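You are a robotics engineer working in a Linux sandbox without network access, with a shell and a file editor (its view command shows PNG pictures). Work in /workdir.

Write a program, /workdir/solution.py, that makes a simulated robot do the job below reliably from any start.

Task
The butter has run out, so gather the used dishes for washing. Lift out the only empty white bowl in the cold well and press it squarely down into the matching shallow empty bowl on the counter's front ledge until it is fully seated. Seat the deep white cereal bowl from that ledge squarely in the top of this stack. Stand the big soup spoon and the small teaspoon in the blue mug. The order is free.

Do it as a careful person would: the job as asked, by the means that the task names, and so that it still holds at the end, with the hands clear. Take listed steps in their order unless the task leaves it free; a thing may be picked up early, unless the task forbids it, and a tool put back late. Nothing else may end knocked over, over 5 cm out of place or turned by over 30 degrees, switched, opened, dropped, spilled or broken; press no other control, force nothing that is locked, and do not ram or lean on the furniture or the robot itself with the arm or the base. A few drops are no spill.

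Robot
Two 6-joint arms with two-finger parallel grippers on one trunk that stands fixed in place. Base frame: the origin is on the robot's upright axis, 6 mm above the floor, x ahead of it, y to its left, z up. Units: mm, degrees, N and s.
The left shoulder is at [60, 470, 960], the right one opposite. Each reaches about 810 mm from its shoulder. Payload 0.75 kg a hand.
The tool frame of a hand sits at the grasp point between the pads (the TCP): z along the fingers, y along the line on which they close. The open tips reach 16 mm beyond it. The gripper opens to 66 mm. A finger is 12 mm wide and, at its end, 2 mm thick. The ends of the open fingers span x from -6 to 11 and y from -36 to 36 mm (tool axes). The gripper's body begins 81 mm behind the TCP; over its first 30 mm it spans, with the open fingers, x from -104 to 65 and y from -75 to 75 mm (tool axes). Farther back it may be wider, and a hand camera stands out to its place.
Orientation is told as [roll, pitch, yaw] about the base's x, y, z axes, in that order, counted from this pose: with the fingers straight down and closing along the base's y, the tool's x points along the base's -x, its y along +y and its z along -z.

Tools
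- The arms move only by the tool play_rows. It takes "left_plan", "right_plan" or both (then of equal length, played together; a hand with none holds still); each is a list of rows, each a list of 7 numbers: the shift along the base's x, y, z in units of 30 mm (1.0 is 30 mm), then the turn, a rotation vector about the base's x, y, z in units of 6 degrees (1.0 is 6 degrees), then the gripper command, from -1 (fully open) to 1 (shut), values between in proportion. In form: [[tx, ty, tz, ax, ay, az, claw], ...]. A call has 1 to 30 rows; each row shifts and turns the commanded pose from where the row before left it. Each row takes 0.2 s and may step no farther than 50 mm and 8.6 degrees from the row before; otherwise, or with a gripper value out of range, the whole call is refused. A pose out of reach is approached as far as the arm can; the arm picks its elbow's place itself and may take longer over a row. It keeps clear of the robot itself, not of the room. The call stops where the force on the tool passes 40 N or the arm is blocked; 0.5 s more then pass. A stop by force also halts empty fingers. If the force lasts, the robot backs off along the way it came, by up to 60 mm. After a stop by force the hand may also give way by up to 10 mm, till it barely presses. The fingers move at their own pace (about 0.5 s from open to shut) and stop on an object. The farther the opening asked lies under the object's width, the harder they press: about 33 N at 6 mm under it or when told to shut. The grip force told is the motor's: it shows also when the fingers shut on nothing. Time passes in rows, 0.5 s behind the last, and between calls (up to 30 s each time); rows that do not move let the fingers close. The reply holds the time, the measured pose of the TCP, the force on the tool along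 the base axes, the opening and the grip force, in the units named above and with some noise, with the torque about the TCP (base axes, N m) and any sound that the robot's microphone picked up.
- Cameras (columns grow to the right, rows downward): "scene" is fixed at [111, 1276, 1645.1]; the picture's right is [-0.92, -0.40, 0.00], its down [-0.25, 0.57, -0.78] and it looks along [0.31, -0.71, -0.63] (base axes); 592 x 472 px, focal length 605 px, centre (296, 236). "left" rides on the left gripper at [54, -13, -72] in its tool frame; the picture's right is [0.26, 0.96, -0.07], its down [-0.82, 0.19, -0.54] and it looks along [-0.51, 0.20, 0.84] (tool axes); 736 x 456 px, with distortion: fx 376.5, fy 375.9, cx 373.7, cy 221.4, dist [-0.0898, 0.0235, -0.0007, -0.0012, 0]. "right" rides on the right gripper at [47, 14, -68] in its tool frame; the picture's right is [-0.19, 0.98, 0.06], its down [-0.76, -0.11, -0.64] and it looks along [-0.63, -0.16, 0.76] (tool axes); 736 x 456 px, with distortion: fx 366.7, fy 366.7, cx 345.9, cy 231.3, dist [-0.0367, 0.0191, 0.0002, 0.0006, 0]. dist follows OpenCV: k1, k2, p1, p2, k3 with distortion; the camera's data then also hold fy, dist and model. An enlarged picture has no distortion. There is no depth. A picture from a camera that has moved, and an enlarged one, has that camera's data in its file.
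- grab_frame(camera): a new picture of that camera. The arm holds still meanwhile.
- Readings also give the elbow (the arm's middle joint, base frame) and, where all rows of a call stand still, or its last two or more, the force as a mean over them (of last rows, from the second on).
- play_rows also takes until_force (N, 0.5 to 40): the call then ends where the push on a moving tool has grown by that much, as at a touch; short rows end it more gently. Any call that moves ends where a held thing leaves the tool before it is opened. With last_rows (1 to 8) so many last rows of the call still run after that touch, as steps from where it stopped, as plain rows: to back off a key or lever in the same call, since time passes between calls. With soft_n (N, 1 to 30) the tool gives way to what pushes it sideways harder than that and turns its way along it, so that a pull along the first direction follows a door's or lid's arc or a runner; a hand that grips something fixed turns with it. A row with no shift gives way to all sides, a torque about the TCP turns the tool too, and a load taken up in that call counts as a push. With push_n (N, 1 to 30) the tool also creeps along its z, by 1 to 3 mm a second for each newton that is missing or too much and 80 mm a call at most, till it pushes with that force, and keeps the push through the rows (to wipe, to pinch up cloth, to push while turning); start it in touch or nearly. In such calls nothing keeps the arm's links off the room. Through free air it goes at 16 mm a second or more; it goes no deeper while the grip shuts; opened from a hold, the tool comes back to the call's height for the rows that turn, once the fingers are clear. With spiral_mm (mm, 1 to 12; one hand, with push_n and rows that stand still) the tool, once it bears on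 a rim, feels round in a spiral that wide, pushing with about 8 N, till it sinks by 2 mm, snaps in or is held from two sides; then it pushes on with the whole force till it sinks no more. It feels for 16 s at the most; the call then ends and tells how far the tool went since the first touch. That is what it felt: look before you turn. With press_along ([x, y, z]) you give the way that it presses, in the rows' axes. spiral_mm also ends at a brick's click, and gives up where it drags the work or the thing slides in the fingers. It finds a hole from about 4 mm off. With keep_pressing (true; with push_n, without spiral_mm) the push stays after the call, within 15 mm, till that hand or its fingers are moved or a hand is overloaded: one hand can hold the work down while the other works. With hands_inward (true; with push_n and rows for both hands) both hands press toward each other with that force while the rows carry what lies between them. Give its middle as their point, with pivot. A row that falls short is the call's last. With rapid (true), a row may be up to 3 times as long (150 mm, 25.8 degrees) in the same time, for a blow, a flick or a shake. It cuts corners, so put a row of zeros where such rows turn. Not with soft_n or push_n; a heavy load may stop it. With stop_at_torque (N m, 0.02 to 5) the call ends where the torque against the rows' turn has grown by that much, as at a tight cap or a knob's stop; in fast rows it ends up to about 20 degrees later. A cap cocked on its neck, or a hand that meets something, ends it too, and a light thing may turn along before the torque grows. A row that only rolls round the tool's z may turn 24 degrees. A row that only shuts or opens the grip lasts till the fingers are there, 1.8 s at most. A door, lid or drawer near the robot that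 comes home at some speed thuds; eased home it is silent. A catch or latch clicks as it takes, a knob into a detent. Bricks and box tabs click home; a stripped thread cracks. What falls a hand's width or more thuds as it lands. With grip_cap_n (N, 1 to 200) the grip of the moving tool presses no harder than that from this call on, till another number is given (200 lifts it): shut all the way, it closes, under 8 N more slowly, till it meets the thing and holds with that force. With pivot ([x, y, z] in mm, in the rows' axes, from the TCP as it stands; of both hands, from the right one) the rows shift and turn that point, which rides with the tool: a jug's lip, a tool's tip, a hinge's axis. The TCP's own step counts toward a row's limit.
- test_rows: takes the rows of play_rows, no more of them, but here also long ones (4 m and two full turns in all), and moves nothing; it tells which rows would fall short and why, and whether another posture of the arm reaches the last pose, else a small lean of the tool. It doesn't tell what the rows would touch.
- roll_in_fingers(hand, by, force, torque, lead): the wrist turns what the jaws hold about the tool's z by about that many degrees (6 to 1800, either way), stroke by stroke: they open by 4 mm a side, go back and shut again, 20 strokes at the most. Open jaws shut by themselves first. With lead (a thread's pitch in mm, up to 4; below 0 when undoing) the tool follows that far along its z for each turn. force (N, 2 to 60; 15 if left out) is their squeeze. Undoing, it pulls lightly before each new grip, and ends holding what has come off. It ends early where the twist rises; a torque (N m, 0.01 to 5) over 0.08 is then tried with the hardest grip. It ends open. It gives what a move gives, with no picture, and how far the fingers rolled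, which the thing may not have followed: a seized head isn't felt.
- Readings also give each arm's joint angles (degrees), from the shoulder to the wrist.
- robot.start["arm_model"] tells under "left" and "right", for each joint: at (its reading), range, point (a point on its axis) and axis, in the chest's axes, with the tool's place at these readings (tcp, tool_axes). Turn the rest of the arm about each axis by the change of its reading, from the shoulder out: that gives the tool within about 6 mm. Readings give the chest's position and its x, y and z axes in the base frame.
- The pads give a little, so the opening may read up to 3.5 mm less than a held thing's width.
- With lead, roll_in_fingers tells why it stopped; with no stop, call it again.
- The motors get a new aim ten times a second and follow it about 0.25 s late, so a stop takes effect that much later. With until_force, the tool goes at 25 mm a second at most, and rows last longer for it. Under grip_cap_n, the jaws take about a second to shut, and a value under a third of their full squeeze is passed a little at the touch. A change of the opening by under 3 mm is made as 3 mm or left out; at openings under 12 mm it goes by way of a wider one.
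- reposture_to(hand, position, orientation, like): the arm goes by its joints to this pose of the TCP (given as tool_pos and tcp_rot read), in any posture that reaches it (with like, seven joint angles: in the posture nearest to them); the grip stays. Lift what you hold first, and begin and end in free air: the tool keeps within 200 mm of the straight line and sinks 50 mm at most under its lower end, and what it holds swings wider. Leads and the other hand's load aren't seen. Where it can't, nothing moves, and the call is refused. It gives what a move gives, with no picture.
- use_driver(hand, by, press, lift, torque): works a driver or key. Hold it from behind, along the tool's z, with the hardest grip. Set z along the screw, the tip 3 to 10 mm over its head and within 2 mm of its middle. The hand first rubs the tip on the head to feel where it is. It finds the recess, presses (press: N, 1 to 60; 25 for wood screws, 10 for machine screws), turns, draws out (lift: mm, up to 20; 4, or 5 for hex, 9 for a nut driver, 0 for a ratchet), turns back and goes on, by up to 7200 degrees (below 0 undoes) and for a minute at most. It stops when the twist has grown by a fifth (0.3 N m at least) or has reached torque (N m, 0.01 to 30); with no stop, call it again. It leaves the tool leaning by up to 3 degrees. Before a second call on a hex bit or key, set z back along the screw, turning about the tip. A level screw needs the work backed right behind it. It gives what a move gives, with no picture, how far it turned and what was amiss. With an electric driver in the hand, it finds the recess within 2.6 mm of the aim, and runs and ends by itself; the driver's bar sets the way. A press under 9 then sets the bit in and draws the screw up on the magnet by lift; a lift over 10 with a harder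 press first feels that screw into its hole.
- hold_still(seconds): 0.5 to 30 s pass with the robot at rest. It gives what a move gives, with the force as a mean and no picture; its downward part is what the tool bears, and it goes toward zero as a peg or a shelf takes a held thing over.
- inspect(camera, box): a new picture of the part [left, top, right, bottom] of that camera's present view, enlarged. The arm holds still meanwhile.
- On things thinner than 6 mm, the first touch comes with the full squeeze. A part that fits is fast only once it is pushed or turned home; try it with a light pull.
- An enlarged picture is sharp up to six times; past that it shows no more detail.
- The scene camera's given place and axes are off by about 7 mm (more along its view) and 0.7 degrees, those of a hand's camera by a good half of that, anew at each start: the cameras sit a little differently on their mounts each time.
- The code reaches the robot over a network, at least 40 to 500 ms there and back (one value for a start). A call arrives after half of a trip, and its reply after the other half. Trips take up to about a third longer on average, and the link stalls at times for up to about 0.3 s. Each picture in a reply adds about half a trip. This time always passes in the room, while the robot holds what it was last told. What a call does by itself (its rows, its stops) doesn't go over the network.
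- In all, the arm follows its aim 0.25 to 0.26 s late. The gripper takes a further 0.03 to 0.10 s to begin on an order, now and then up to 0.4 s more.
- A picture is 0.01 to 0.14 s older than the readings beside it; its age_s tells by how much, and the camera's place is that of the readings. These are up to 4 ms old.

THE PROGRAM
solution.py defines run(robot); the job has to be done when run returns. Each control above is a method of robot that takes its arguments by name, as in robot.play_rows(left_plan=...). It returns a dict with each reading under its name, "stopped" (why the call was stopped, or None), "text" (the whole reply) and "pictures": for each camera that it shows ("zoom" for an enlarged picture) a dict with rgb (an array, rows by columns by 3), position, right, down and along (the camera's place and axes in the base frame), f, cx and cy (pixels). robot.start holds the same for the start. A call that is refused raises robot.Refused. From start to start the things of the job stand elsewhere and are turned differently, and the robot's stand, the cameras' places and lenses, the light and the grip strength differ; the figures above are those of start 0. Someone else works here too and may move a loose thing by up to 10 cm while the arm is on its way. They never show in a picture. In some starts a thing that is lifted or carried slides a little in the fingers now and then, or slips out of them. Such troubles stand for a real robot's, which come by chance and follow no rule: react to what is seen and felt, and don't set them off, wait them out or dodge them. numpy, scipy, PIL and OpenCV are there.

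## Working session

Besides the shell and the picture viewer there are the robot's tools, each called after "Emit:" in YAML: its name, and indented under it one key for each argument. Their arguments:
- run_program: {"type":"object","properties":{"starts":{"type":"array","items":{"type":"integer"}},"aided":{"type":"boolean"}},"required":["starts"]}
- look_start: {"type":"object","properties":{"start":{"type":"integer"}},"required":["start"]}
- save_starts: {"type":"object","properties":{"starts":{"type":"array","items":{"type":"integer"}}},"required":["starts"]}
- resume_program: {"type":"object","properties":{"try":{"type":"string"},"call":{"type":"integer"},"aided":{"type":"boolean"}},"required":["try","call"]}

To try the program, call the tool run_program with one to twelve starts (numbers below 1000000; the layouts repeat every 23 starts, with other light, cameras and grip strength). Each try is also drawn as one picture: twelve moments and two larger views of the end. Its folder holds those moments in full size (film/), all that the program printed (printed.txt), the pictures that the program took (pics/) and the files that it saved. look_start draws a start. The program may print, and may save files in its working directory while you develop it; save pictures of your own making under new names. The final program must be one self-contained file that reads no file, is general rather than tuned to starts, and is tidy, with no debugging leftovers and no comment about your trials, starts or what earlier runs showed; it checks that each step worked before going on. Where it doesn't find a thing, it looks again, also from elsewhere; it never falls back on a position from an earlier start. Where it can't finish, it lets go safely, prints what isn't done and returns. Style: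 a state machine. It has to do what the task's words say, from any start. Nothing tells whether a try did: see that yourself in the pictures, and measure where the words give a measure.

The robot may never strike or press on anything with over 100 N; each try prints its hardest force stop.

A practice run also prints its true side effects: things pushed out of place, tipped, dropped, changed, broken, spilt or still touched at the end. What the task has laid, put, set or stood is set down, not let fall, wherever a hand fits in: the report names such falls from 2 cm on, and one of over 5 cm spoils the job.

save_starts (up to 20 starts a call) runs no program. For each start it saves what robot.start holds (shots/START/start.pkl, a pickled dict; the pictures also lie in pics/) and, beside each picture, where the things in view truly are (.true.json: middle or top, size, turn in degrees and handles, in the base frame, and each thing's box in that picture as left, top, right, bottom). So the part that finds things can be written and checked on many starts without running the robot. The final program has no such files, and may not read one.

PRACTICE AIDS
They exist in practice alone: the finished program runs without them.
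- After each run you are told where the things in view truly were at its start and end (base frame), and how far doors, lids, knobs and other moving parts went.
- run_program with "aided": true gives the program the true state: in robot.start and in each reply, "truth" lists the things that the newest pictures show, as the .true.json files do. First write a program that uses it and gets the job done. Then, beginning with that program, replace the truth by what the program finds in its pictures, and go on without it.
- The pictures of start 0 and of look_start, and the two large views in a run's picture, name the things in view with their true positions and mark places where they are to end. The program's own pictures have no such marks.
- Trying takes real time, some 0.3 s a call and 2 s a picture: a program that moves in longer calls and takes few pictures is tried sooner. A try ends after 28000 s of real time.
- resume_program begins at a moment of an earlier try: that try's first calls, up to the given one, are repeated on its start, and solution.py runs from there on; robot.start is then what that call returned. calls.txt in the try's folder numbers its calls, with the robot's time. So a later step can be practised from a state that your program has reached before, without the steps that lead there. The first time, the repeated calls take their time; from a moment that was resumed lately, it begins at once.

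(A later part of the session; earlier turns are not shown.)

Emit:
run_program:
  starts: [75,76,77,78,79,80,81,82,83,84,85,86]
  aided: true

```text
start 75: the program ran to its end; ended at 300 s after 202 calls; force stops 0; side effects: none; picture: runs/023_start75/film.png
truly, at the start (base frame, mm): butter bowl middle [630.0, -377.0, 781.0], turned -93.0 degrees; spare bowl top [450.0, -391.0, 896.0], turned 177.0 degrees; cereal bowl middle [454.0, -211.0, 924.0], turned 170.0 degrees; butter bowl top [630.0, -377.0, 762.0], turned -93.0 degrees; soup spoon middle [299.0, -456.0, 899.0], turned 79.0 degrees; mug top [412.0, -619.0, 897.0], turned -40.0 degrees; teaspoon middle [378.0, -808.0, 897.0], turned 0.0 degrees; mug middle [426.0, -630.0, 938.0], turned -40.0 degrees; spare bowl middle [450.0, -391.0, 915.0], turned 177.0 degrees; side plate middle [396.0, 255.0, 931.0], turned -127.0 degrees; side plate middle [397.0, 255.0, 925.0], turned -132.0 degrees; side plate middle [396.0, 255.0, 919.0], turned -120.0 degrees; side plate middle [397.0, 255.0, 912.0], turned -120.0 degrees; side plate middle [397.0, 255.0, 906.0], turned -126.0 degrees; side plate middle [396.0, 255.0, 900.0], turned -140.0 degrees; foil lid middle [569.0, -567.0, 818.0], its own corners [[540.0, -569.0, 819.0], [576.0, -596.0, 827.0], [598.0, -565.0, 816.0], [562.0, -540.0, 810.0]], 100% lying open
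truly, at the end (base frame, mm): butter bowl middle [451.0, -396.0, 926.0], turned -109.0 degrees; cereal bowl middle [451.0, -396.0, 941.0], turned -160.0 degrees; soup spoon middle [430.0, -651.0, 981.0], turned 129.0 degrees; mug top [412.0, -619.0, 897.0], turned -40.0 degrees; teaspoon middle [428.0, -599.0, 963.0], turned -112.0 degrees; mug middle [426.0, -630.0, 938.0], turned -40.0 degrees; spare bowl middle [450.0, -395.0, 915.0], turned 179.0 degrees; side plate middle [396.0, 255.0, 931.0], turned -127.0 degrees; side plate middle [397.0, 255.0, 925.0], turned -132.0 degrees; side plate middle [396.0, 255.0, 919.0], turned -120.0 degrees; side plate middle [397.0, 255.0, 912.0], turned -120.0 degrees; side plate middle [397.0, 255.0, 906.0], turned -126.0 degrees; side plate middle [396.0, 255.0, 900.0], turned -140.0 degrees; fridge thermostat middle [222.0, -683.0, 780.0], turned to -25.0 degrees (shut -75.0, open 75.0); foil lid middle [571.0, -569.0, 816.0], its own corners [[543.0, -572.0, 820.0], [580.0, -598.0, 820.0], [599.0, -565.0, 811.0], [563.0, -541.0, 812.0]], 100% lying open; foil lid middle [592.0, -526.0, 821.0], its own corners [[568.0, -524.0, 806.0], [581.0, -542.0, 845.0], [616.0, -527.0, 837.0], [602.0, -510.0, 799.0]], 62% lying open
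truly, parts that move: kitchen scale tare button slides from 0 (shut) to 2 (open) mm: -0 at the start, -0 to -0 on the way, -0 at the end; fridge thermostat turns from -75 (shut) to 75 (open) degrees: -25 at the start, -25 to -25 on the way, -25 at the end
Setback: the right hand has lost its hold
All done.

start 76: the program ran to its end; ended at 424 s after 213 calls; force stops 0; side effects: none; picture: runs/023_start76/film.png
truly, at the start (base frame, mm): butter bowl middle [617.0, -295.0, 798.0], turned -94.0 degrees; spare bowl top [460.0, -340.0, 913.0], turned -15.0 degrees; cereal bowl middle [455.0, -135.0, 941.0], turned -128.0 degrees; butter bowl top [617.0, -295.0, 779.0], turned -94.0 degrees; soup spoon middle [256.0, -448.0, 917.0], turned 93.0 degrees; teaspoon middle [352.0, -819.0, 914.0], turned 141.0 degrees; mug middle [418.0, -534.0, 955.0], turned -74.0 degrees; side plate middle [443.0, 364.0, 948.0], turned -156.0 degrees; side plate middle [444.0, 364.0, 942.0], turned -161.0 degrees; side plate middle [443.0, 364.0, 936.0], turned -150.0 degrees; side plate middle [444.0, 364.0, 930.0], turned -149.0 degrees; side plate middle [444.0, 364.0, 924.0], turned -155.0 degrees; side plate middle [443.0, 364.0, 917.0], turned -169.0 degrees; spare bowl middle [460.0, -340.0, 932.0], turned -15.0 degrees; side plate middle [675.0, 476.0, 917.0], turned -94.0 degrees; foil lid middle [561.0, -489.0, 835.0], its own corners [[532.0, -491.0, 837.0], [568.0, -518.0, 844.0], [589.0, -487.0, 833.0], [554.0, -462.0, 827.0]], 100% lying open
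truly, at the end (base frame, mm): butter bowl middle [458.0, -337.0, 941.0], turned 66.0 degrees; spare bowl top [458.0, -337.0, 913.0], turned -14.0 degrees; cereal bowl middle [458.0, -337.0, 956.0], turned 41.0 degrees; butter bowl top [458.0, -337.0, 922.0], turned 66.0 degrees; soup spoon middle [420.0, -533.0, 1003.0], turned -74.0 degrees; mug top [413.0, -517.0, 914.0], turned -74.0 degrees; teaspoon middle [418.0, -501.0, 976.0], turned -75.0 degrees; mug middle [418.0, -534.0, 955.0], turned -74.0 degrees; side plate middle [443.0, 364.0, 948.0], turned -156.0 degrees; side plate middle [444.0, 364.0, 942.0], turned -161.0 degrees; side plate middle [443.0, 364.0, 936.0], turned -150.0 degrees; side plate middle [444.0, 364.0, 930.0], turned -149.0 degrees; side plate middle [444.0, 364.0, 924.0], turned -155.0 degrees; side plate middle [443.0, 364.0, 917.0], turned -169.0 degrees; spare bowl middle [458.0, -337.0, 932.0], turned -14.0 degrees; foil lid middle [561.0, -489.0, 835.0], its own corners [[532.0, -491.0, 837.0], [568.0, -518.0, 844.0], [589.0, -486.0, 833.0], [554.0, -462.0, 827.0]], 100% lying open
truly, parts that move: plate cupboard drawer slides from 0 (shut) to 475 (open) mm: 0 at the start, 0 to 0 on the way, 0 at the end; kitchen scale tare button slides from 0 (shut) to 2 (open) mm: -0 at the start, -0 to -0 on the way, -0 at the end; fridge thermostat turns from -75 (shut) to 75 (open) degrees: -25 at the start, -25 to -25 on the way, -25 at the end; fridge switch turns from -10 (shut) to 10 (open) degrees: 10 at the start, 10 to 10 on the way, 10 at the end
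Setback: the right hand has lost its hold
All done.

start 77: the program ran to its end; ended at 397 s after 257 calls; force stops 17, the hardest at 40 N; side effects: none; picture: runs/023_start77/film.png
truly, at the start (base frame, mm): butter bowl middle [707.0, 335.0, 781.0], turned -89.0 degrees; spare bowl top [506.0, 290.0, 896.0], turned -90.0 degrees; cereal bowl middle [536.0, 475.0, 924.0], turned -101.0 degrees; butter bowl top [707.0, 335.0, 762.0], turned -89.0 degrees; soup spoon middle [517.0, -135.0, 899.0], turned 77.0 degrees; teaspoon middle [379.0, 11.0, 897.0], turned -81.0 degrees; spare bowl middle [506.0, 290.0, 915.0], turned -90.0 degrees; mug middle [539.0, 134.0, 937.0], turned -105.0 degrees; cold well thermostat middle [344.0, 539.0, 780.0], turned to -25.0 degrees (shut -75.0, open 75.0); kitchen scale tare button middle [640.0, -454.0, 909.0], slid to -0.0 (shut 0.0, open 2.0); foil lid middle [678.0, 213.0, 815.0], its own corners [[659.0, 234.0, 809.0], [662.0, 189.0, 806.0], [698.0, 193.0, 822.0], [693.0, 236.0, 824.0]], 100% lying open; foil lid middle [678.0, 183.0, 822.0], its own corners [[653.0, 184.0, 806.0], [668.0, 166.0, 846.0], [702.0, 183.0, 837.0], [687.0, 199.0, 799.0]], 64% lying open; cream cheese portion middle [682.0, 214.0, 808.0], turned -84.0 degrees; glass cupboard drawer middle [498.0, -518.0, 770.0], slid to 0.0 (shut 0.0, open 475.0); foil lid middle [655.0, 142.0, 817.0], its own corners [[627.0, 140.0, 819.0], [663.0, 114.0, 827.0], [684.0, 145.0, 816.0], [648.0, 169.0, 809.0]], 100% lying open
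truly, at the end (base frame, mm): butter bowl middle [501.0, 291.0, 925.0], turned -19.0 degrees; spare bowl top [501.0, 291.0, 896.0], turned -91.0 degrees; cereal bowl middle [501.0, 291.0, 941.0], turned 50.0 degrees; butter bowl top [501.0, 291.0, 907.0], turned -19.0 degrees; soup spoon middle [548.0, 119.0, 976.0], turned 109.0 degrees; teaspoon middle [571.0, 157.0, 965.0], turned -173.0 degrees; spare bowl middle [501.0, 291.0, 915.0], turned -91.0 degrees; kitchen scale tare button middle [640.0, -454.0, 909.0], slid to -0.0 (shut 0.0, open 2.0); glass cupboard drawer middle [498.0, -518.0, 770.0], slid to 0.0 (shut 0.0, open 475.0)
truly, parts that move: cold well thermostat turns from -75 (shut) to 75 (open) degrees: -25 at the start, -25 to -25 on the way, -25 at the end; kitchen scale tare button slides from 0 (shut) to 2 (open) mm: -0 at the start, -0 to -0 on the way, -0 at the end; glass cupboard drawer slides from 0 (shut) to 475 (open) mm: 0 at the start, 0 to 0 on the way, 0 at the end; fridge thermostat turns from -75 (shut) to 75 (open) degrees: -25 at the start, -25 to -25 on the way, -25 at the end
All done.

start 78: the program ran to its end; ended at 356 s after 229 calls; force stops 3, the hardest at 40 N; side effects: none; picture: runs/023_start78/film.png
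truly, at the start (base frame, mm): butter bowl middle [748.0, 486.0, 794.0], turned -95.0 degrees; spare bowl top [562.0, 470.0, 909.0], turned -86.0 degrees; cereal bowl middle [612.0, 646.0, 937.0], turned 80.0 degrees; butter bowl top [748.0, 486.0, 775.0], turned -95.0 degrees; soup spoon middle [406.0, 224.0, 912.0], turned -99.0 degrees; teaspoon middle [538.0, 80.0, 910.0], turned 165.0 degrees; mug middle [537.0, 307.0, 950.0], turned -26.0 degrees; spare bowl middle [562.0, 470.0, 928.0], turned -86.0 degrees; mug middle [578.0, -581.0, 950.0], turned -117.0 degrees; fridge switch middle [341.0, 282.0, 795.0], turned to 10.0 degrees (shut -10.0, open 10.0); tumbler middle [470.0, -730.0, 945.0], turned -97.0 degrees; kitchen scale tare button middle [572.0, -280.0, 922.0], slid to -0.0 (shut 0.0, open 2.0); cold well thermostat middle [384.0, 715.0, 793.0], turned to -25.0 degrees (shut -75.0, open 75.0); fridge thermostat middle [323.0, 198.0, 793.0], turned to -25.0 degrees (shut -75.0, open 75.0)
truly, at the end (base frame, mm): butter bowl middle [559.0, 472.0, 938.0], turned -12.0 degrees; cereal bowl middle [559.0, 471.0, 953.0], turned 49.0 degrees; soup spoon middle [545.0, 320.0, 992.0], turned -170.0 degrees; mug top [521.0, 314.0, 910.0], turned -26.0 degrees; teaspoon middle [546.0, 319.0, 976.0], turned -171.0 degrees; spare bowl middle [559.0, 471.0, 928.0], turned -84.0 degrees; mug middle [537.0, 307.0, 950.0], turned -26.0 degrees; mug middle [578.0, -581.0, 950.0], turned -117.0 degrees; tumbler middle [470.0, -730.0, 945.0], turned -97.0 degrees; kitchen scale tare button middle [572.0, -280.0, 922.0], slid to -0.0 (shut 0.0, open 2.0)
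truly, parts that move: fridge switch turns from -10 (shut) to 10 (open) degrees: 10 at the start, 10 to 10 on the way, 10 at the end; kitchen scale tare button slides from 0 (shut) to 2 (open) mm: -0 at the start, -0 to -0 on the way, -0 at the end; cold well thermostat turns from -75 (shut) to 75 (open) degrees: -25 at the start, -25 to -25 on the way, -25 at the end; fridge thermostat turns from -75 (shut) to 75 (open) degrees: -25 at the start, -25 to -25 on the way, -25 at the end; glass cupboard drawer slides from 0 (shut) to 475 (open) mm: 0 at the start, 0 to 0 on the way, 0 at the end
Setback: the left hand has lost its hold
All done.

start 79: the program ran to its end; ended at 489 s after 257 calls; force stops 1, the hardest at 40 N; side effects: none; picture: runs/023_start79/film.png
truly, at the start (base frame, mm): butter bowl middle [611.0, -325.0, 789.0], turned -96.0 degrees; spare bowl top [402.0, -355.0, 904.0], turned -99.0 degrees; cereal bowl middle [422.0, -171.0, 932.0], turned -127.0 degrees; butter bowl top [611.0, -325.0, 770.0], turned -96.0 degrees; soup spoon middle [416.0, -848.0, 907.0], turned 90.0 degrees; teaspoon middle [312.0, -413.0, 905.0], turned -80.0 degrees; side plate middle [374.0, 311.0, 939.0], turned -41.0 degrees; side plate middle [374.0, 311.0, 932.0], turned -46.0 degrees; spare bowl middle [402.0, -355.0, 923.0], turned -99.0 degrees; side plate middle [374.0, 311.0, 926.0], turned -34.0 degrees; side plate middle [374.0, 311.0, 920.0], turned -34.0 degrees; side plate middle [374.0, 311.0, 914.0], turned -40.0 degrees; side plate middle [374.0, 311.0, 908.0], turned -54.0 degrees; mug middle [317.0, -567.0, 945.0], turned -150.0 degrees; plate cupboard drawer middle [490.0, 401.0, 777.0], slid to 0.0 (shut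 0.0, open 475.0); cold well thermostat middle [242.0, -122.0, 788.0], turned to -25.0 degrees (shut -75.0, open 75.0)
truly, at the end (base frame, mm): butter bowl middle [399.0, -356.0, 933.0], turned -47.0 degrees; spare bowl top [399.0, -356.0, 904.0], turned -96.0 degrees; cereal bowl middle [398.0, -356.0, 949.0], turned 73.0 degrees; butter bowl top [399.0, -355.0, 914.0], turned -47.0 degrees; soup spoon middle [358.0, -562.0, 978.0], turned -176.0 degrees; mug top [332.0, -558.0, 905.0], turned -150.0 degrees; teaspoon middle [355.0, -556.0, 969.0], turned -165.0 degrees; mug middle [317.0, -567.0, 945.0], turned -150.0 degrees; spare bowl middle [399.0, -356.0, 923.0], turned -96.0 degrees; side plate middle [374.0, 311.0, 939.0], turned -41.0 degrees; side plate middle [374.0, 311.0, 932.0], turned -46.0 degrees; side plate middle [374.0, 311.0, 926.0], turned -34.0 degrees; side plate middle [374.0, 311.0, 920.0], turned -34.0 degrees; side plate middle [374.0, 311.0, 914.0], turned -40.0 degrees; side plate middle [374.0, 311.0, 908.0], turned -54.0 degrees; fridge thermostat middle [215.0, -641.0, 788.0], turned to -25.0 degrees (shut -75.0, open 75.0)
truly, parts that move: plate cupboard drawer slides from 0 (shut) to 475 (open) mm: 0 at the start, 0 to 0 on the way, 0 at the end; cold well thermostat turns from -75 (shut) to 75 (open) degrees: -25 at the start, -25 to -25 on the way, -25 at the end; fridge switch turns from -10 (shut) to 10 (open) degrees: 10 at the start, 10 to 10 on the way, 10 at the end; fridge thermostat turns from -75 (shut) to 75 (open) degrees: -25 at the start, -25 to -25 on the way, -25 at the end; kitchen scale tare button slides from 0 (shut) to 2 (open) mm: -0 at the start, -0 to -0 on the way, -0 at the end
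Setback: the teaspoon is not seen where it was
Setback: the right hand has lost its hold
All done.

start 80: the program ran to its end; ended at 346 s after 210 calls; force stops 1, the hardest at 40 N; side effects: none; picture: runs/023_start80/film.png
truly, at the start (base frame, mm): butter bowl middle [622.0, 350.0, 798.0], turned -89.0 degrees; spare bowl top [448.0, 286.0, 913.0], turned -176.0 degrees; cereal bowl middle [455.0, 481.0, 941.0], turned 119.0 degrees; butter bowl top [622.0, 350.0, 779.0], turned -89.0 degrees; soup spoon middle [478.0, -44.0, 916.0], turned 21.0 degrees; mug top [517.0, 92.0, 914.0], turned 76.0 degrees; teaspoon middle [391.0, 80.0, 914.0], turned -176.0 degrees; spare bowl middle [448.0, 286.0, 932.0], turned -176.0 degrees; mug middle [522.0, 110.0, 954.0], turned 76.0 degrees; kitchen scale tare button middle [625.0, -441.0, 926.0], slid to -0.0 (shut 0.0, open 2.0); cold well thermostat middle [230.0, 494.0, 797.0], turned to -25.0 degrees (shut -75.0, open 75.0)
truly, at the end (base frame, mm): butter bowl middle [445.0, 289.0, 940.0], turned -57.0 degrees; cereal bowl middle [445.0, 289.0, 956.0], turned 172.0 degrees; soup spoon middle [529.0, 61.0, 994.0], turned 125.0 degrees; mug top [517.0, 92.0, 914.0], turned 76.0 degrees; teaspoon middle [542.0, 104.0, 981.0], turned -161.0 degrees; spare bowl middle [445.0, 289.0, 932.0], turned -176.0 degrees; kitchen scale tare button middle [625.0, -441.0, 926.0], slid to -0.0 (shut 0.0, open 2.0)
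truly, parts that move: kitchen scale tare button slides from 0 (shut) to 2 (open) mm: -0 at the start, -0 to -0 on the way, -0 at the end; cold well thermostat turns from -75 (shut) to 75 (open) degrees: -25 at the start, -25 to -25 on the way, -25 at the end; fridge thermostat turns from -75 (shut) to 75 (open) degrees: -25 at the start, -25 to -25 on the way, -25 at the end; fridge switch turns from -10 (shut) to 10 (open) degrees: 10 at the start, 10 to 10 on the way, 10 at the end
All done.

start 81: the program ran to its end; ended at 384 s after 213 calls; force stops 0; side effects: none; picture: runs/023_start81/film.png
truly, at the start (base frame, mm): butter bowl middle [619.0, 333.0, 788.0], turned -86.0 degrees; spare bowl top [450.0, 312.0, 903.0], turned -90.0 degrees; cereal bowl middle [437.0, 481.0, 931.0], turned -95.0 degrees; butter bowl top [619.0, 333.0, 769.0], turned -86.0 degrees; soup spoon middle [302.0, 6.0, 906.0], turned 71.0 degrees; mug top [443.0, 130.0, 904.0], turned 54.0 degrees; teaspoon middle [339.0, -176.0, 904.0], turned 31.0 degrees; spare bowl middle [450.0, 312.0, 922.0], turned -90.0 degrees; kitchen scale tare button middle [489.0, -378.0, 916.0], slid to -0.0 (shut 0.0, open 2.0); mug middle [454.0, 145.0, 945.0], turned 54.0 degrees; kitchen scale middle [591.0, -372.0, 906.0], turned -119.0 degrees; cold well thermostat middle [248.0, 518.0, 787.0], turned to -25.0 degrees (shut -75.0, open 75.0); glass cupboard drawer middle [466.0, -528.0, 777.0], slid to 0.0 (shut 0.0, open 475.0)
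truly, at the end (base frame, mm): butter bowl middle [446.0, 314.0, 930.0], turned -30.0 degrees; spare bowl top [446.0, 314.0, 903.0], turned -90.0 degrees; cereal bowl middle [447.0, 314.0, 946.0], turned -12.0 degrees; butter bowl top [446.0, 314.0, 912.0], turned -30.0 degrees; soup spoon middle [473.0, 137.0, 981.0], turned -160.0 degrees; teaspoon middle [437.0, 157.0, 972.0], turned -40.0 degrees; kitchen scale tare button middle [489.0, -378.0, 916.0], slid to -0.0 (shut 0.0, open 2.0); spare bowl middle [446.0, 314.0, 922.0], turned -90.0 degrees; kitchen scale middle [591.0, -372.0, 906.0], turned -119.0 degrees; glass cupboard drawer middle [466.0, -528.0, 777.0], slid to 0.0 (shut 0.0, open 475.0); mug middle [454.0, 145.0, 945.0], turned 54.0 degrees; mug middle [586.0, -748.0, 945.0], turned -110.0 degrees
truly, parts that move: kitchen scale tare button slides from 0 (shut) to 2 (open) mm: -0 at the start, -0 to -0 on the way, -0 at the end; cold well thermostat turns from -75 (shut) to 75 (open) degrees: -25 at the start, -25 to -25 on the way, -25 at the end; glass cupboard drawer slides from 0 (shut) to 475 (open) mm: 0 at the start, 0 to 0 on the way, 0 at the end; fridge thermostat turns from -75 (shut) to 75 (open) degrees: -25 at the start, -25 to -25 on the way, -25 at the end; fridge switch turns from -10 (shut) to 10 (open) degrees: 10 at the start, 10 to 10 on the way, 10 at the end
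All done.

start 82: the program ran to its end; ended at 318 s after 181 calls; force stops 0; side effects: none; picture: runs/023_start82/film.png
truly, at the start (base frame, mm): butter bowl middle [656.0, 171.0, 784.0], turned -85.0 degrees; spare bowl top [442.0, 135.0, 899.0], turned -86.0 degrees; cereal bowl middle [439.0, 309.0, 927.0], turned 28.0 degrees; butter bowl top [656.0, 171.0, 765.0], turned -85.0 degrees; soup spoon middle [348.0, -107.0, 902.0], turned 179.0 degrees; teaspoon middle [527.0, -257.0, 900.0], turned 94.0 degrees; spare bowl middle [442.0, 135.0, 918.0], turned -86.0 degrees; mug middle [502.0, -82.0, 941.0], turned 180.0 degrees; fridge switch middle [274.0, -82.0, 786.0], turned to 10.0 degrees (shut -10.0, open 10.0); fridge thermostat middle [268.0, -167.0, 783.0], turned to -25.0 degrees (shut -75.0, open 75.0); cold well thermostat middle [262.0, 353.0, 783.0], turned to -25.0 degrees (shut -75.0, open 75.0); cooling switch middle [268.0, 438.0, 786.0], turned to 10.0 degrees (shut -10.0, open 10.0)
truly, at the end (base frame, mm): butter bowl middle [443.0, 135.0, 927.0], turned -128.0 degrees; spare bowl top [442.0, 135.0, 899.0], turned -86.0 degrees; cereal bowl middle [443.0, 135.0, 943.0], turned -119.0 degrees; butter bowl top [443.0, 135.0, 909.0], turned -128.0 degrees; soup spoon middle [542.0, -96.0, 973.0], turned 161.0 degrees; mug top [520.0, -82.0, 900.0], turned 180.0 degrees; teaspoon middle [544.0, -73.0, 966.0], turned -156.0 degrees; kitchen scale tare button middle [527.0, -507.0, 912.0], slid to -0.0 (shut 0.0, open 2.0); kitchen scale middle [629.0, -507.0, 902.0], turned -122.0 degrees; spare bowl middle [442.0, 135.0, 918.0], turned -86.0 degrees; side plate middle [394.0, 840.0, 934.0], turned -94.0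 degrees; side plate middle [394.0, 840.0, 928.0], turned -99.0 degrees
truly, parts that move: fridge switch turns from -10 (shut) to 10 (open) degrees: 10 at the start, 10 to 10 on the way, 10 at the end; fridge thermostat turns from -75 (shut) to 75 (open) degrees: -25 at the start, -25 to -25 on the way, -25 at the end; cold well thermostat turns from -75 (shut) to 75 (open) degrees: -25 at the start, -25 to -25 on the way, -25 at the end; cooling switch turns from -10 (shut) to 10 (open) degrees: 10 at the start, 10 to 10 on the way, 10 at the end; kitchen scale tare button slides from 0 (shut) to 2 (open) mm: -0 at the start, -0 to -0 on the way, -0 at the end
All done.

start 83: the program ran to its end; ended at 274 s after 171 calls; force stops 3, the hardest at 40 N; side effects: none; picture: runs/023_start83/film.png
truly, at the start (base frame, mm): butter bowl middle [636.0, 407.0, 794.0], turned -88.0 degrees; spare bowl top [474.0, 359.0, 909.0], turned 179.0 degrees; cereal bowl middle [437.0, 520.0, 937.0], turned -83.0 degrees; butter bowl top [636.0, 407.0, 775.0], turned -88.0 degrees; soup spoon middle [347.0, 143.0, 912.0], turned -113.0 degrees; teaspoon middle [478.0, -105.0, 910.0], turned -49.0 degrees; spare bowl middle [474.0, 359.0, 928.0], turned 179.0 degrees; kitchen scale tare button middle [575.0, -253.0, 922.0], slid to -0.0 (shut 0.0, open 2.0); mug middle [477.0, 112.0, 950.0], turned -74.0 degrees; glass cupboard drawer middle [528.0, -469.0, 782.0], slid to 0.0 (shut 0.0, open 475.0)
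truly, at the end (base frame, mm): butter bowl middle [467.0, 361.0, 936.0], turned -21.0 degrees; spare bowl top [467.0, 361.0, 909.0], turned 179.0 degrees; cereal bowl middle [468.0, 361.0, 952.0], turned 121.0 degrees; butter bowl top [467.0, 361.0, 917.0], turned -21.0 degrees; soup spoon middle [467.0, 95.0, 991.0], turned 98.0 degrees; mug top [472.0, 129.0, 910.0], turned -74.0 degrees; teaspoon middle [497.0, 133.0, 976.0], turned 179.0 degrees; spare bowl middle [467.0, 361.0, 928.0], turned 179.0 degrees; kitchen scale tare button middle [575.0, -253.0, 922.0], slid to -0.0 (shut 0.0, open 2.0); glass cupboard drawer middle [528.0, -469.0, 782.0], slid to 0.0 (shut 0.0, open 475.0); mug middle [477.0, 112.0, 950.0], turned -74.0 degrees
truly, parts that move: kitchen scale tare button slides from 0 (shut) to 2 (open) mm: -0 at the start, -0 to -0 on the way, -0 at the end; glass cupboard drawer slides from 0 (shut) to 475 (open) mm: 0 at the start, 0 to 0 on the way, 0 at the end
All done.

start 84: the program ran to its end; ended at 383 s after 221 calls; force stops 2, the hardest at 40 N; side effects: none; picture: runs/023_start84/film.png
truly, at the start (base frame, mm): butter bowl middle [641.0, 255.0, 799.0], turned -82.0 degrees; spare bowl top [461.0, 204.0, 914.0], turned 109.0 degrees; cereal bowl middle [458.0, 387.0, 942.0], turned 112.0 degrees; butter bowl top [641.0, 255.0, 780.0], turned -82.0 degrees; soup spoon middle [396.0, -105.0, 918.0], turned 102.0 degrees; mug top [525.0, -58.0, 915.0], turned -170.0 degrees; teaspoon middle [493.0, -207.0, 915.0], turned -62.0 degrees; spare bowl middle [461.0, 204.0, 933.0], turned 109.0 degrees; mug middle [507.0, -61.0, 956.0], turned -170.0 degrees; fridge thermostat middle [263.0, -99.0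, 798.0], turned to -25.0 degrees (shut -75.0, open 75.0); cold well thermostat middle [246.0, 420.0, 798.0], turned to -25.0 degrees (shut -75.0, open 75.0); foil lid middle [611.0, 129.0, 834.0], its own corners [[589.0, 148.0, 827.0], [597.0, 103.0, 824.0], [632.0, 111.0, 840.0], [623.0, 154.0, 843.0]], 100% lying open; foil lid middle [613.0, 99.0, 840.0], its own corners [[588.0, 97.0, 825.0], [604.0, 82.0, 864.0], [637.0, 101.0, 855.0], [620.0, 116.0, 818.0]], 64% lying open; foil lid middle [594.0, 56.0, 836.0], its own corners [[566.0, 51.0, 838.0], [605.0, 28.0, 845.0], [623.0, 62.0, 834.0], [585.0, 82.0, 828.0]], 100% lying open; cream cheese portion middle [616.0, 93.0, 836.0], turned -41.0 degrees; foil lid middle [616.0, 90.0, 820.0], its own corners [[588.0, 84.0, 819.0], [626.0, 66.0, 837.0], [644.0, 97.0, 820.0], [607.0, 113.0, 805.0]], 100% lying open
truly, at the end (base frame, mm): butter bowl middle [457.0, 209.0, 942.0], turned -51.0 degrees; spare bowl top [457.0, 209.0, 914.0], turned 109.0 degrees; cereal bowl middle [457.0, 208.0, 957.0], turned -178.0 degrees; butter bowl top [457.0, 209.0, 923.0], turned -51.0 degrees; soup spoon middle [547.0, -45.0, 989.0], turned -137.0 degrees; mug top [525.0, -58.0, 915.0], turned -170.0 degrees; teaspoon middle [535.0, -33.0, 982.0], turned -108.0 degrees; spare bowl middle [457.0, 209.0, 933.0], turned 109.0 degrees
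truly, parts that move: fridge thermostat turns from -75 (shut) to 75 (open) degrees: -25 at the start, -25 to -25 on the way, -25 at the end; cold well thermostat turns from -75 (shut) to 75 (open) degrees: -25 at the start, -25 to -25 on the way, -25 at the end; cooling switch turns from -10 (shut) to 10 (open) degrees: 10 at the start, 10 to 10 on the way, 10 at the end; glass cupboard drawer slides from 0 (shut) to 475 (open) mm: 0 at the start, 0 to 0 on the way, 0 at the end
Setback: the right arm has no room at the blue mug
Setback: the right arm has no room at the blue mug
Setback: the right arm has no room at the blue mug
All done.

start 85: the program ran to its end; ended at 410 s after 206 calls; force stops 9, the hardest at 40 N; side effects: none; picture: runs/023_start85/film.png
truly, at the start (base frame, mm): butter bowl middle [641.0, 556.0, 784.0], turned -84.0 degrees; spare bowl top [438.0, 483.0, 899.0], turned -86.0 degrees; cereal bowl middle [425.0, 677.0, 927.0], turned 51.0 degrees; butter bowl top [641.0, 556.0, 765.0], turned -84.0 degrees; soup spoon middle [344.0, 301.0, 902.0], turned -78.0 degrees; teaspoon middle [510.0, 37.0, 900.0], turned 26.0 degrees; spare bowl middle [438.0, 483.0, 918.0], turned -86.0 degrees; mug middle [536.0, 236.0, 940.0], turned 74.0 degrees; fridge switch middle [293.0, 258.0, 786.0], turned to 10.0 degrees (shut -10.0, open 10.0); fridge thermostat middle [295.0, 173.0, 783.0], turned to -25.0 degrees (shut -75.0, open 75.0)
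truly, at the end (base frame, mm): butter bowl middle [433.0, 487.0, 926.0], turned -24.0 degrees; spare bowl top [433.0, 487.0, 899.0], turned -84.0 degrees; cereal bowl middle [433.0, 487.0, 942.0], turned 22.0 degrees; butter bowl top [433.0, 487.0, 907.0], turned -24.0 degrees; soup spoon middle [560.0, 237.0, 981.0], turned -146.0 degrees; teaspoon middle [546.0, 192.0, 969.0], turned 133.0 degrees; spare bowl middle [433.0, 487.0, 918.0], turned -84.0 degrees; mug middle [536.0, 236.0, 940.0], turned 74.0 degrees
truly, parts that move: fridge switch turns from -10 (shut) to 10 (open) degrees: 10 at the start, 10 to 10 on the way, 10 at the end; fridge thermostat turns from -75 (shut) to 75 (open) degrees: -25 at the start, -25 to -25 on the way, -25 at the end; cold well thermostat turns from -75 (shut) to 75 (open) degrees: -25 at the start, -25 to -25 on the way, -25 at the end; cooling switch turns from -10 (shut) to 10 (open) degrees: 10 at the start, 10 to 10 on the way, 10 at the end; kitchen scale tare button slides from 0 (shut) to 2 (open) mm: -0 at the start, -0 to -0 on the way, -0 at the end
Setback: the cereal bowl is not seen where it was
All done.

start 86: the program ran to its end; ended at 341 s after 204 calls; force stops 0; side effects: none; picture: runs/023_start86/film.png
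truly, at the start (base frame, mm): butter bowl middle [663.0, 396.0, 794.0], turned -96.0 degrees; spare bowl top [416.0, 372.0, 909.0], turned -9.0 degrees; cereal bowl middle [477.0, 547.0, 937.0], turned 137.0 degrees; butter bowl top [663.0, 396.0, 775.0], turned -96.0 degrees; soup spoon middle [335.0, -31.0, 912.0], turned 78.0 degrees; teaspoon middle [335.0, 184.0, 910.0], turned -75.0 degrees; spare bowl middle [416.0, 372.0, 928.0], turned -9.0 degrees; kitchen scale tare button middle [557.0, -423.0, 922.0], slid to -0.0 (shut 0.0, open 2.0); mug middle [567.0, -686.0, 950.0], turned -113.0 degrees; kitchen scale middle [606.0, -333.0, 912.0], turned -61.0 degrees; mug middle [495.0, 126.0, 950.0], turned -5.0 degrees; serving fork middle [631.0, 544.0, 786.0], turned -109.0 degrees
truly, at the end (base frame, mm): butter bowl middle [411.0, 378.0, 936.0], turned -68.0 degrees; spare bowl top [411.0, 378.0, 909.0], turned -8.0 degrees; cereal bowl middle [411.0, 378.0, 952.0], turned 110.0 degrees; butter bowl top [411.0, 378.0, 917.0], turned -68.0 degrees; soup spoon middle [499.0, 138.0, 982.0], turned -160.0 degrees; teaspoon middle [504.0, 127.0, 977.0], turned 179.0 degrees; spare bowl middle [411.0, 378.0, 928.0], turned -8.0 degrees; kitchen scale tare button middle [557.0, -423.0, 922.0], slid to -0.0 (shut 0.0, open 2.0); mug middle [567.0, -686.0, 950.0], turned -113.0 degrees; kitchen scale middle [606.0, -333.0, 912.0], turned -61.0 degrees; mug middle [495.0, 126.0, 950.0], turned -5.0 degrees
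truly, parts that move: kitchen scale tare button slides from 0 (shut) to 2 (open) mm: -0 at the start, -0 to -0 on the way, -0 at the end; glass cupboard drawer slides from 0 (shut) to 475 (open) mm: 0 at the start, 0 to 0 on the way, 0 at the end; fridge thermostat turns from -75 (shut) to 75 (open) degrees: -25 at the start, -25 to -25 on the way, -25 at the end
All done.
```

```bash
cd /workdir && cat dev/brief.sh; grep -n -v "^     play" runs/023_start84/log.txt | sed -n '/find_spoon/,$p' | cut -c1-220 | head -120
```

```text
#!/bin/bash
for d in "$@"; do echo "== $d"; grep -e SETBACK -e "GRASP" -e held_bowl -e "top tilt" -e pressed -e eased -e " slid" -e FALLEN -e AGAIN -e "in mug" -e SLIP -e "TRUE mug" -e "TRUE spare" -e "still" -e SOUND -e "HELD pic .*bowl" -e "l 0  at.*gap [1-9]\.[0-9] " -e "r 0  at.*gap [1-9]\.[0-9] " /workdir/runs/$d/log.txt | sed -E 's/ +play.*gap/ gap/; s/ fingers.*turns/ turns/; s/array|np.float64|relay None//g; s/err \[[^]]*\] in tool//; s/ +/ /g' | sed -E "s/HELD pic [a-z]* bowl//; s/stack seen True//; s/TRUE spare bowl [^m]*/base /; s/ z \[.*//" | grep -v "still scene True" | cut -c1-110 | awk '/GRASP|SETBACK/{printf "\n"} {printf "%s;", $0} END{print ""}'; done
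135:STATE find_spoon teaspoon call 94 t 160.9 cpu 12
136:    sight scene cereal bowl 1.00 0.42 [-1.9  0.9 -3.6] [0.8 1.5]
137:    sight scene blue mug 0.68 1.00 [-2.4  1.3 -4.4] [-1.  -1.8]
138:    quality 140 [0.26, 0.24, 0.15]
139:    quality 177 [0.65, 0.17, 0.11]
140:  spoons soup spoon err [-1.8  6.  -1.6] yaw -0.2
141:    sight scene blue mug 0.78 0.49 [-2.   2.1 -5. ] [-0.6 -1.5]
142:    quality 140 [0.75, 0.23, 0.18]
143:  spoons teaspoon err [ 3.2 -7.6 -0.8] yaw -1.0
145:    sight right blue mug 0.78 1.00 [-4.9 19.6 -8.1] [-1.4  2.3]
147:    sight right cereal bowl 0.93 1.00 [-10.4 -23.4  13.8] [1.2 0.9]
148:    sight right blue mug 0.72 1.00 [ 6.2 -9.7  4. ] [-1.6 -0.5]
150:    sight right cereal bowl 0.97 0.67 [ 3.8 -8.5  6.7] [1.  0.2]
151:    sight right blue mug 0.65 1.00 [ 5.4 -2.3 -0.4] [-1.8  1.1]
153:    sight right blue mug 0.67 1.00 [ 10.8   1.5 -11.4] [1.6 0.5]
155:    sight right blue mug 0.66 1.00 [ 5.  -0.6 -3.9] [0.3 0.9]
157:    sight right cereal bowl 0.92 0.62 [-0.5 -6.7  5.4] [ 1.  -0.3]
158:    sight right blue mug 0.81 1.00 [-0.6 -1.2  0.7] [-2.1  1.1]
160:    quality 140 [0.75, -0.12]
161:  spoons teaspoon err [ 3.1 -0.1  2.4] yaw -0.6
162:  ERR cere2 [ 5.3 -1.2  3.2] blue1 [ 4.  -2.1  3.1] counter 910.4
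163:  GRASP right 41 clear 16 [ 478.7 -179.8  926.8] fingers [ 0.2  0.  -1. ] q [ 37.5  34.9  64.3  -6.4  84.  -80.9] turns [0. 0.] relay None
164:STATE take_spoon teaspoon call 111 t 202.7 cpu 27
168:  handle True teaspoon err [ 3.1 -0.   2.4] yaw -0.6
176:STATE view_spoon teaspoon call 122 t 219.7 cpu 27
178:  TRUE teaspoon [505.0, -81.0, 1157.0] moved [ 12. 126. 242.] yaw -111.0 tilt 80 z [1088.0, 1227.0]
179:  HELD pic teaspoon err [ 1.1 -7.  -0.7] in tool [ 3.  -3.3 -5.6] tilt 77.7 80
181:  TRUE teaspoon [530.0, -36.0, 1161.0] moved [25. 45.  4.] yaw -107.0 tilt 81 z [1091.0, 1231.0]
182:  HELD pic teaspoon err [ 1.3 -7.4 -0.7] in tool [ 3.1 -3.5 -5.9] tilt 78.8 81
183:  slid 0.61 side 0.96 along 0 pitch 2 ERR -2 -0
184:STATE carry_spoon teaspoon call 126 t 225.2 cpu 28
188:  TRUE teaspoon [532.0, -36.0, 1101.0] moved [  2.   0. -60.] yaw -108.0 tilt 79 z [1031.0, 1171.0]
189:  HELD pic teaspoon err [ 1.6 -6.5 -0.5] in tool [ 2.8 -3.5 -5. ] tilt 78.3 79
190:    sight scene blue mug 0.72 0.75 [ -6.6   4.9 -17. ] [-0.9 -0.3]
191:  ERR cere2 [ 5.3 -1.2  3.2] blue1 [ 3.9 -2.   3.1] counter 910.4
192:  HELD end teaspoon err [ 1.5 -6.3 -0.6] in tool [ 2.8 -3.3 -4.9] tilt 78.3 79
193:STATE stand_spoon teaspoon call 130 t 229.0 cpu 28
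197:  TRUE teaspoon [532.0, -37.0, 1056.0] moved [  0.  -1. -45.] yaw -105.0 tilt 79 z [986.0, 1126.0]
198:  HELD pic teaspoon err [ 1.5 -5.5 -0.4] in tool [ 2.3 -3.2 -4.2] tilt 78.9 79
199:    sight scene blue mug 0.71 0.57 [ -5.5   3.7 -13.6] [-0.8 -0.3]
208:STATE check_spoon teaspoon call 142 t 244.4 cpu 28
210:  TRUE teaspoon [535.0, -33.0, 982.0] moved [  3.   4. -74.] yaw -109.0 tilt 75 z [913.0, 1051.0]
211:    sight scene blue mug 0.63 1.00 [-3.5  1.4 -7.5] [-0.8 -1.4]
212:  in mug True teaspoon err [-3.9  3.8 -2.7] yaw -2.0
213:STATE find_spoon soup spoon call 144 t 249.3 cpu 29
215:    sight right blue mug 0.71 1.00 [-0.3 -1.3 -1.2] [-0.7  1.8]
216:    quality 177 [0.51, -0.08]
217:  spoons soup spoon err [-2.7 -2.9  2.5] yaw -0.1
218:  ERR cere2 [ 5.3 -2.   4.1] blue1 [ 4.2 -3.1  4.2] counter 911.5
219:  GRASP right 60 clear 48 [ 407.9 -147.3  927.5] fingers [ 0.5  0.  -0.9] q [31.1 20.2 92.8 33.9 61.8 93.3] turns [-0.  0.] relay None
220:STATE take_spoon soup spoon call 147 t 254.5 cpu 31
224:  handle True soup spoon err [-2.7 -2.7  2.5] yaw -0.1
232:STATE view_spoon soup spoon call 158 t 272.4 cpu 31
234:  TRUE soup spoon [481.0, -115.0, 1170.0] moved [ 85. -10. 252.] yaw -145.0 tilt 88 z [1081.0, 1259.0]
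235:  HELD pic soup spoon err [ 0.2 -6.7  2.2] in tool [ 0.3 -5.5 -4.4] tilt 84.1 88
237:  TRUE soup spoon [508.0, -74.0, 1183.0] moved [27. 41. 13.] yaw 155.0 tilt 90 z [1094.0, 1272.0]
238:  HELD pic soup spoon err [ 0.2 -7.7 -0.6] in tool [ 2.7 -6.3 -3.4] tilt 86.8 90
239:  slid 0.70 side 0.88 along 3 pitch 2 ERR -4 -1
240:STATE carry_spoon soup spoon call 163 t 282.4 cpu 31
241:SETBACK Setback('the right arm has no room at the blue mug')
242:STATE recover soup spoon call 163 t 282.4 cpu 31
243:STATE view_spoon soup spoon call 163 t 282.4 cpu 31
245:  TRUE soup spoon [482.0, -113.0, 1177.0] moved [-26. -39.  -6.] yaw -158.0 tilt 88 z [1088.0, 1266.0]
246:  HELD pic soup spoon err [ 0.4 -7.5 -8.2] in tool [ 9.1 -6.3  0.8] tilt 88.0 88
248:  TRUE soup spoon [510.0, -74.0, 1184.0] moved [28. 39.  7.] yaw -153.0 tilt 88 z [1095.0, 1273.0]
249:  HELD pic soup spoon err [ 0.4 -7.1 -8. ] in tool [ 8.8 -6.1  0.9] tilt 88.0 88
250:  slid 0.69 side 0.89 along -3 pitch 2 ERR -2 0
251:STATE carry_spoon soup spoon call 167 t 286.4 cpu 32
252:SETBACK Setback('the right arm has no room at the blue mug')
253:STATE recover soup spoon call 167 t 286.4 cpu 32
254:STATE view_spoon soup spoon call 167 t 286.4 cpu 32
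256:  TRUE soup spoon [482.0, -113.0, 1177.0] moved [-28. -39.  -7.] yaw -157.0 tilt 88 z [1088.0, 1267.0]
257:  HELD pic soup spoon err [ 0.1 -7.5 -1.6] in tool [ 3.6 -6.2 -2.8] tilt 87.7 88
259:  TRUE soup spoon [510.0, -74.0, 1184.0] moved [28. 39.  7.] yaw -169.0 tilt 89 z [1095.0, 1273.0]
260:  HELD pic soup spoon err [-0.3 -7.8 -1.4] in tool [ 3.6 -6.2 -3.3] tilt 88.7 89
261:  slid 0.69 side 0.88 along -3 pitch 2 ERR -1 -0
262:STATE carry_spoon soup spoon call 171 t 290.4 cpu 32
263:SETBACK Setback('the right arm has no room at the blue mug')
264:STATE recover soup spoon call 171 t 290.4 cpu 32
265:STATE put_back soup spoon call 171 t 290.4 cpu 32
273:STATE recover soup spoon call 179 t 308.0 cpu 32
276:STATE find_spoon soup spoon call 181 t 311.5 cpu 32
278:  TRUE soup spoon [398.0, -112.0, 918.0] moved [-112.  -38. -266.] yaw 102.0 tilt 4 z [907.0, 928.0]
279:    sight right blue mug 0.64 1.00 [ 5.1  2.  -4.8] [0.2 0.8]
280:    quality 177 [0.31, 0.13, 0.07]
281:  spoons
283:    sight right cereal bowl 0.88 0.53 [-4.  -3.7  5.5] [1.2 0.7]
284:    sight right blue mug 0.64 0.57 [ 8.2  5.4 -8.6] [-0.5 -0.4]
285:    quality 177 [0.73, 0.16, 0.15]
286:  spoons soup spoon err [-2.7 -3.1  1.6] yaw -0.7
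288:    sight right blue mug 0.72 1.00 [ 0.1 -0.3 -0.1] [-0.7  1.7]
289:    quality 177 [0.59, -0.09]
290:  spoons soup spoon err [-3.3 -3.3  2.4] yaw -0.7
291:  ERR cere2 [ 5.2 -2.4  4.2] blue1 [ 4.  -3.9  4.1] counter 911.4
292:  GRASP right 60 clear 54 [ 409.9 -154.9  927.4] fingers [ 0.5  0.  -0.9] q [30.2 19.6 93.6 34.  61.6 92.8] turns [0. 0.] relay None
293:STATE take_spoon soup spoon call 187 t 328.5 cpu 42
297:  handle True soup spoon err [-3.3 -3.2  2.4] yaw -0.7
305:STATE view_spoon soup spoon call 198 t 346.1 cpu 42
307:  TRUE soup spoon [478.0, -117.0, 1172.0] moved [ 80.  -5. 254.] yaw -138.0 tilt 84 z [1082.0, 1261.0]
308:  HELD pic soup spoon err [ 2.5 -5.1  1.7] in tool [-0.9 -5.6 -1.8] tilt 84.4 84
310:  TRUE soup spoon [506.0, -76.0, 1178.0] moved [28. 41.  6.] yaw -136.0 tilt 86 z [1089.0, 1268.0]
311:  HELD pic soup spoon err [ 2.3 -5.6  3.5] in tool [-2.3 -5.8 -3.1] tilt 86.7 86
312:  slid 0.66 side 0.89 along 0 pitch 0 ERR 3 1
313:STATE carry_spoon soup spoon call 203 t 356.1 cpu 42
317:  TRUE soup spoon [544.0, -49.0, 1111.0] moved [ 38.  27. -67.] yaw -139.0 tilt 75 z [1022.0, 1200.0]
318:  HELD pic soup spoon err [ 3.2 -5.4  3.2] in tool [-1.9 -6.2 -2.6] tilt 75.3 75
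319:    sight scene blue mug 0.71 1.00 [-3.1  2.1 -7.5] [-1.2 -1.1]
320:  ERR cere2 [ 5.1 -2.4  4.2] blue1 [ 3.9 -3.9  4.1] counter 911.5
321:  HELD end soup spoon err [ 3.1 -5.3  3.2] in tool [-1.9 -6.1 -2.6] tilt 75.3 75
322:STATE stand_spoon soup spoon call 207 t 361.1 cpu 43
326:  TRUE soup spoon [543.0, -49.0, 1060.0] moved [ -1.   0. -51.] yaw -140.0 tilt 75 z [971.0, 1149.0]
327:  HELD pic soup spoon err [ 3.8 -4.6  3.3] in tool [-2.7 -5.9 -2. ] tilt 75.7 75
328:    sight scene blue mug 0.55 0.69 [-0.8  0.7  0.2] [ 0.1 -0.1]
337:STATE check_spoon soup spoon call 219 t 377.3 cpu 43
339:  TRUE soup spoon [547.0, -45.0, 989.0] moved [  4.   4. -71.] yaw -137.0 tilt 58 z [907.0, 1071.0]
340:    sight scene blue mug 0.64 1.00 [-2.9  1.  -6.2] [-0.5 -1.4]
341:  in mug True soup spoon err [-3.6  6.7  0.1] yaw -16.0
342:STATE finish soup spoon call 221 t 382.5 cpu 43
```

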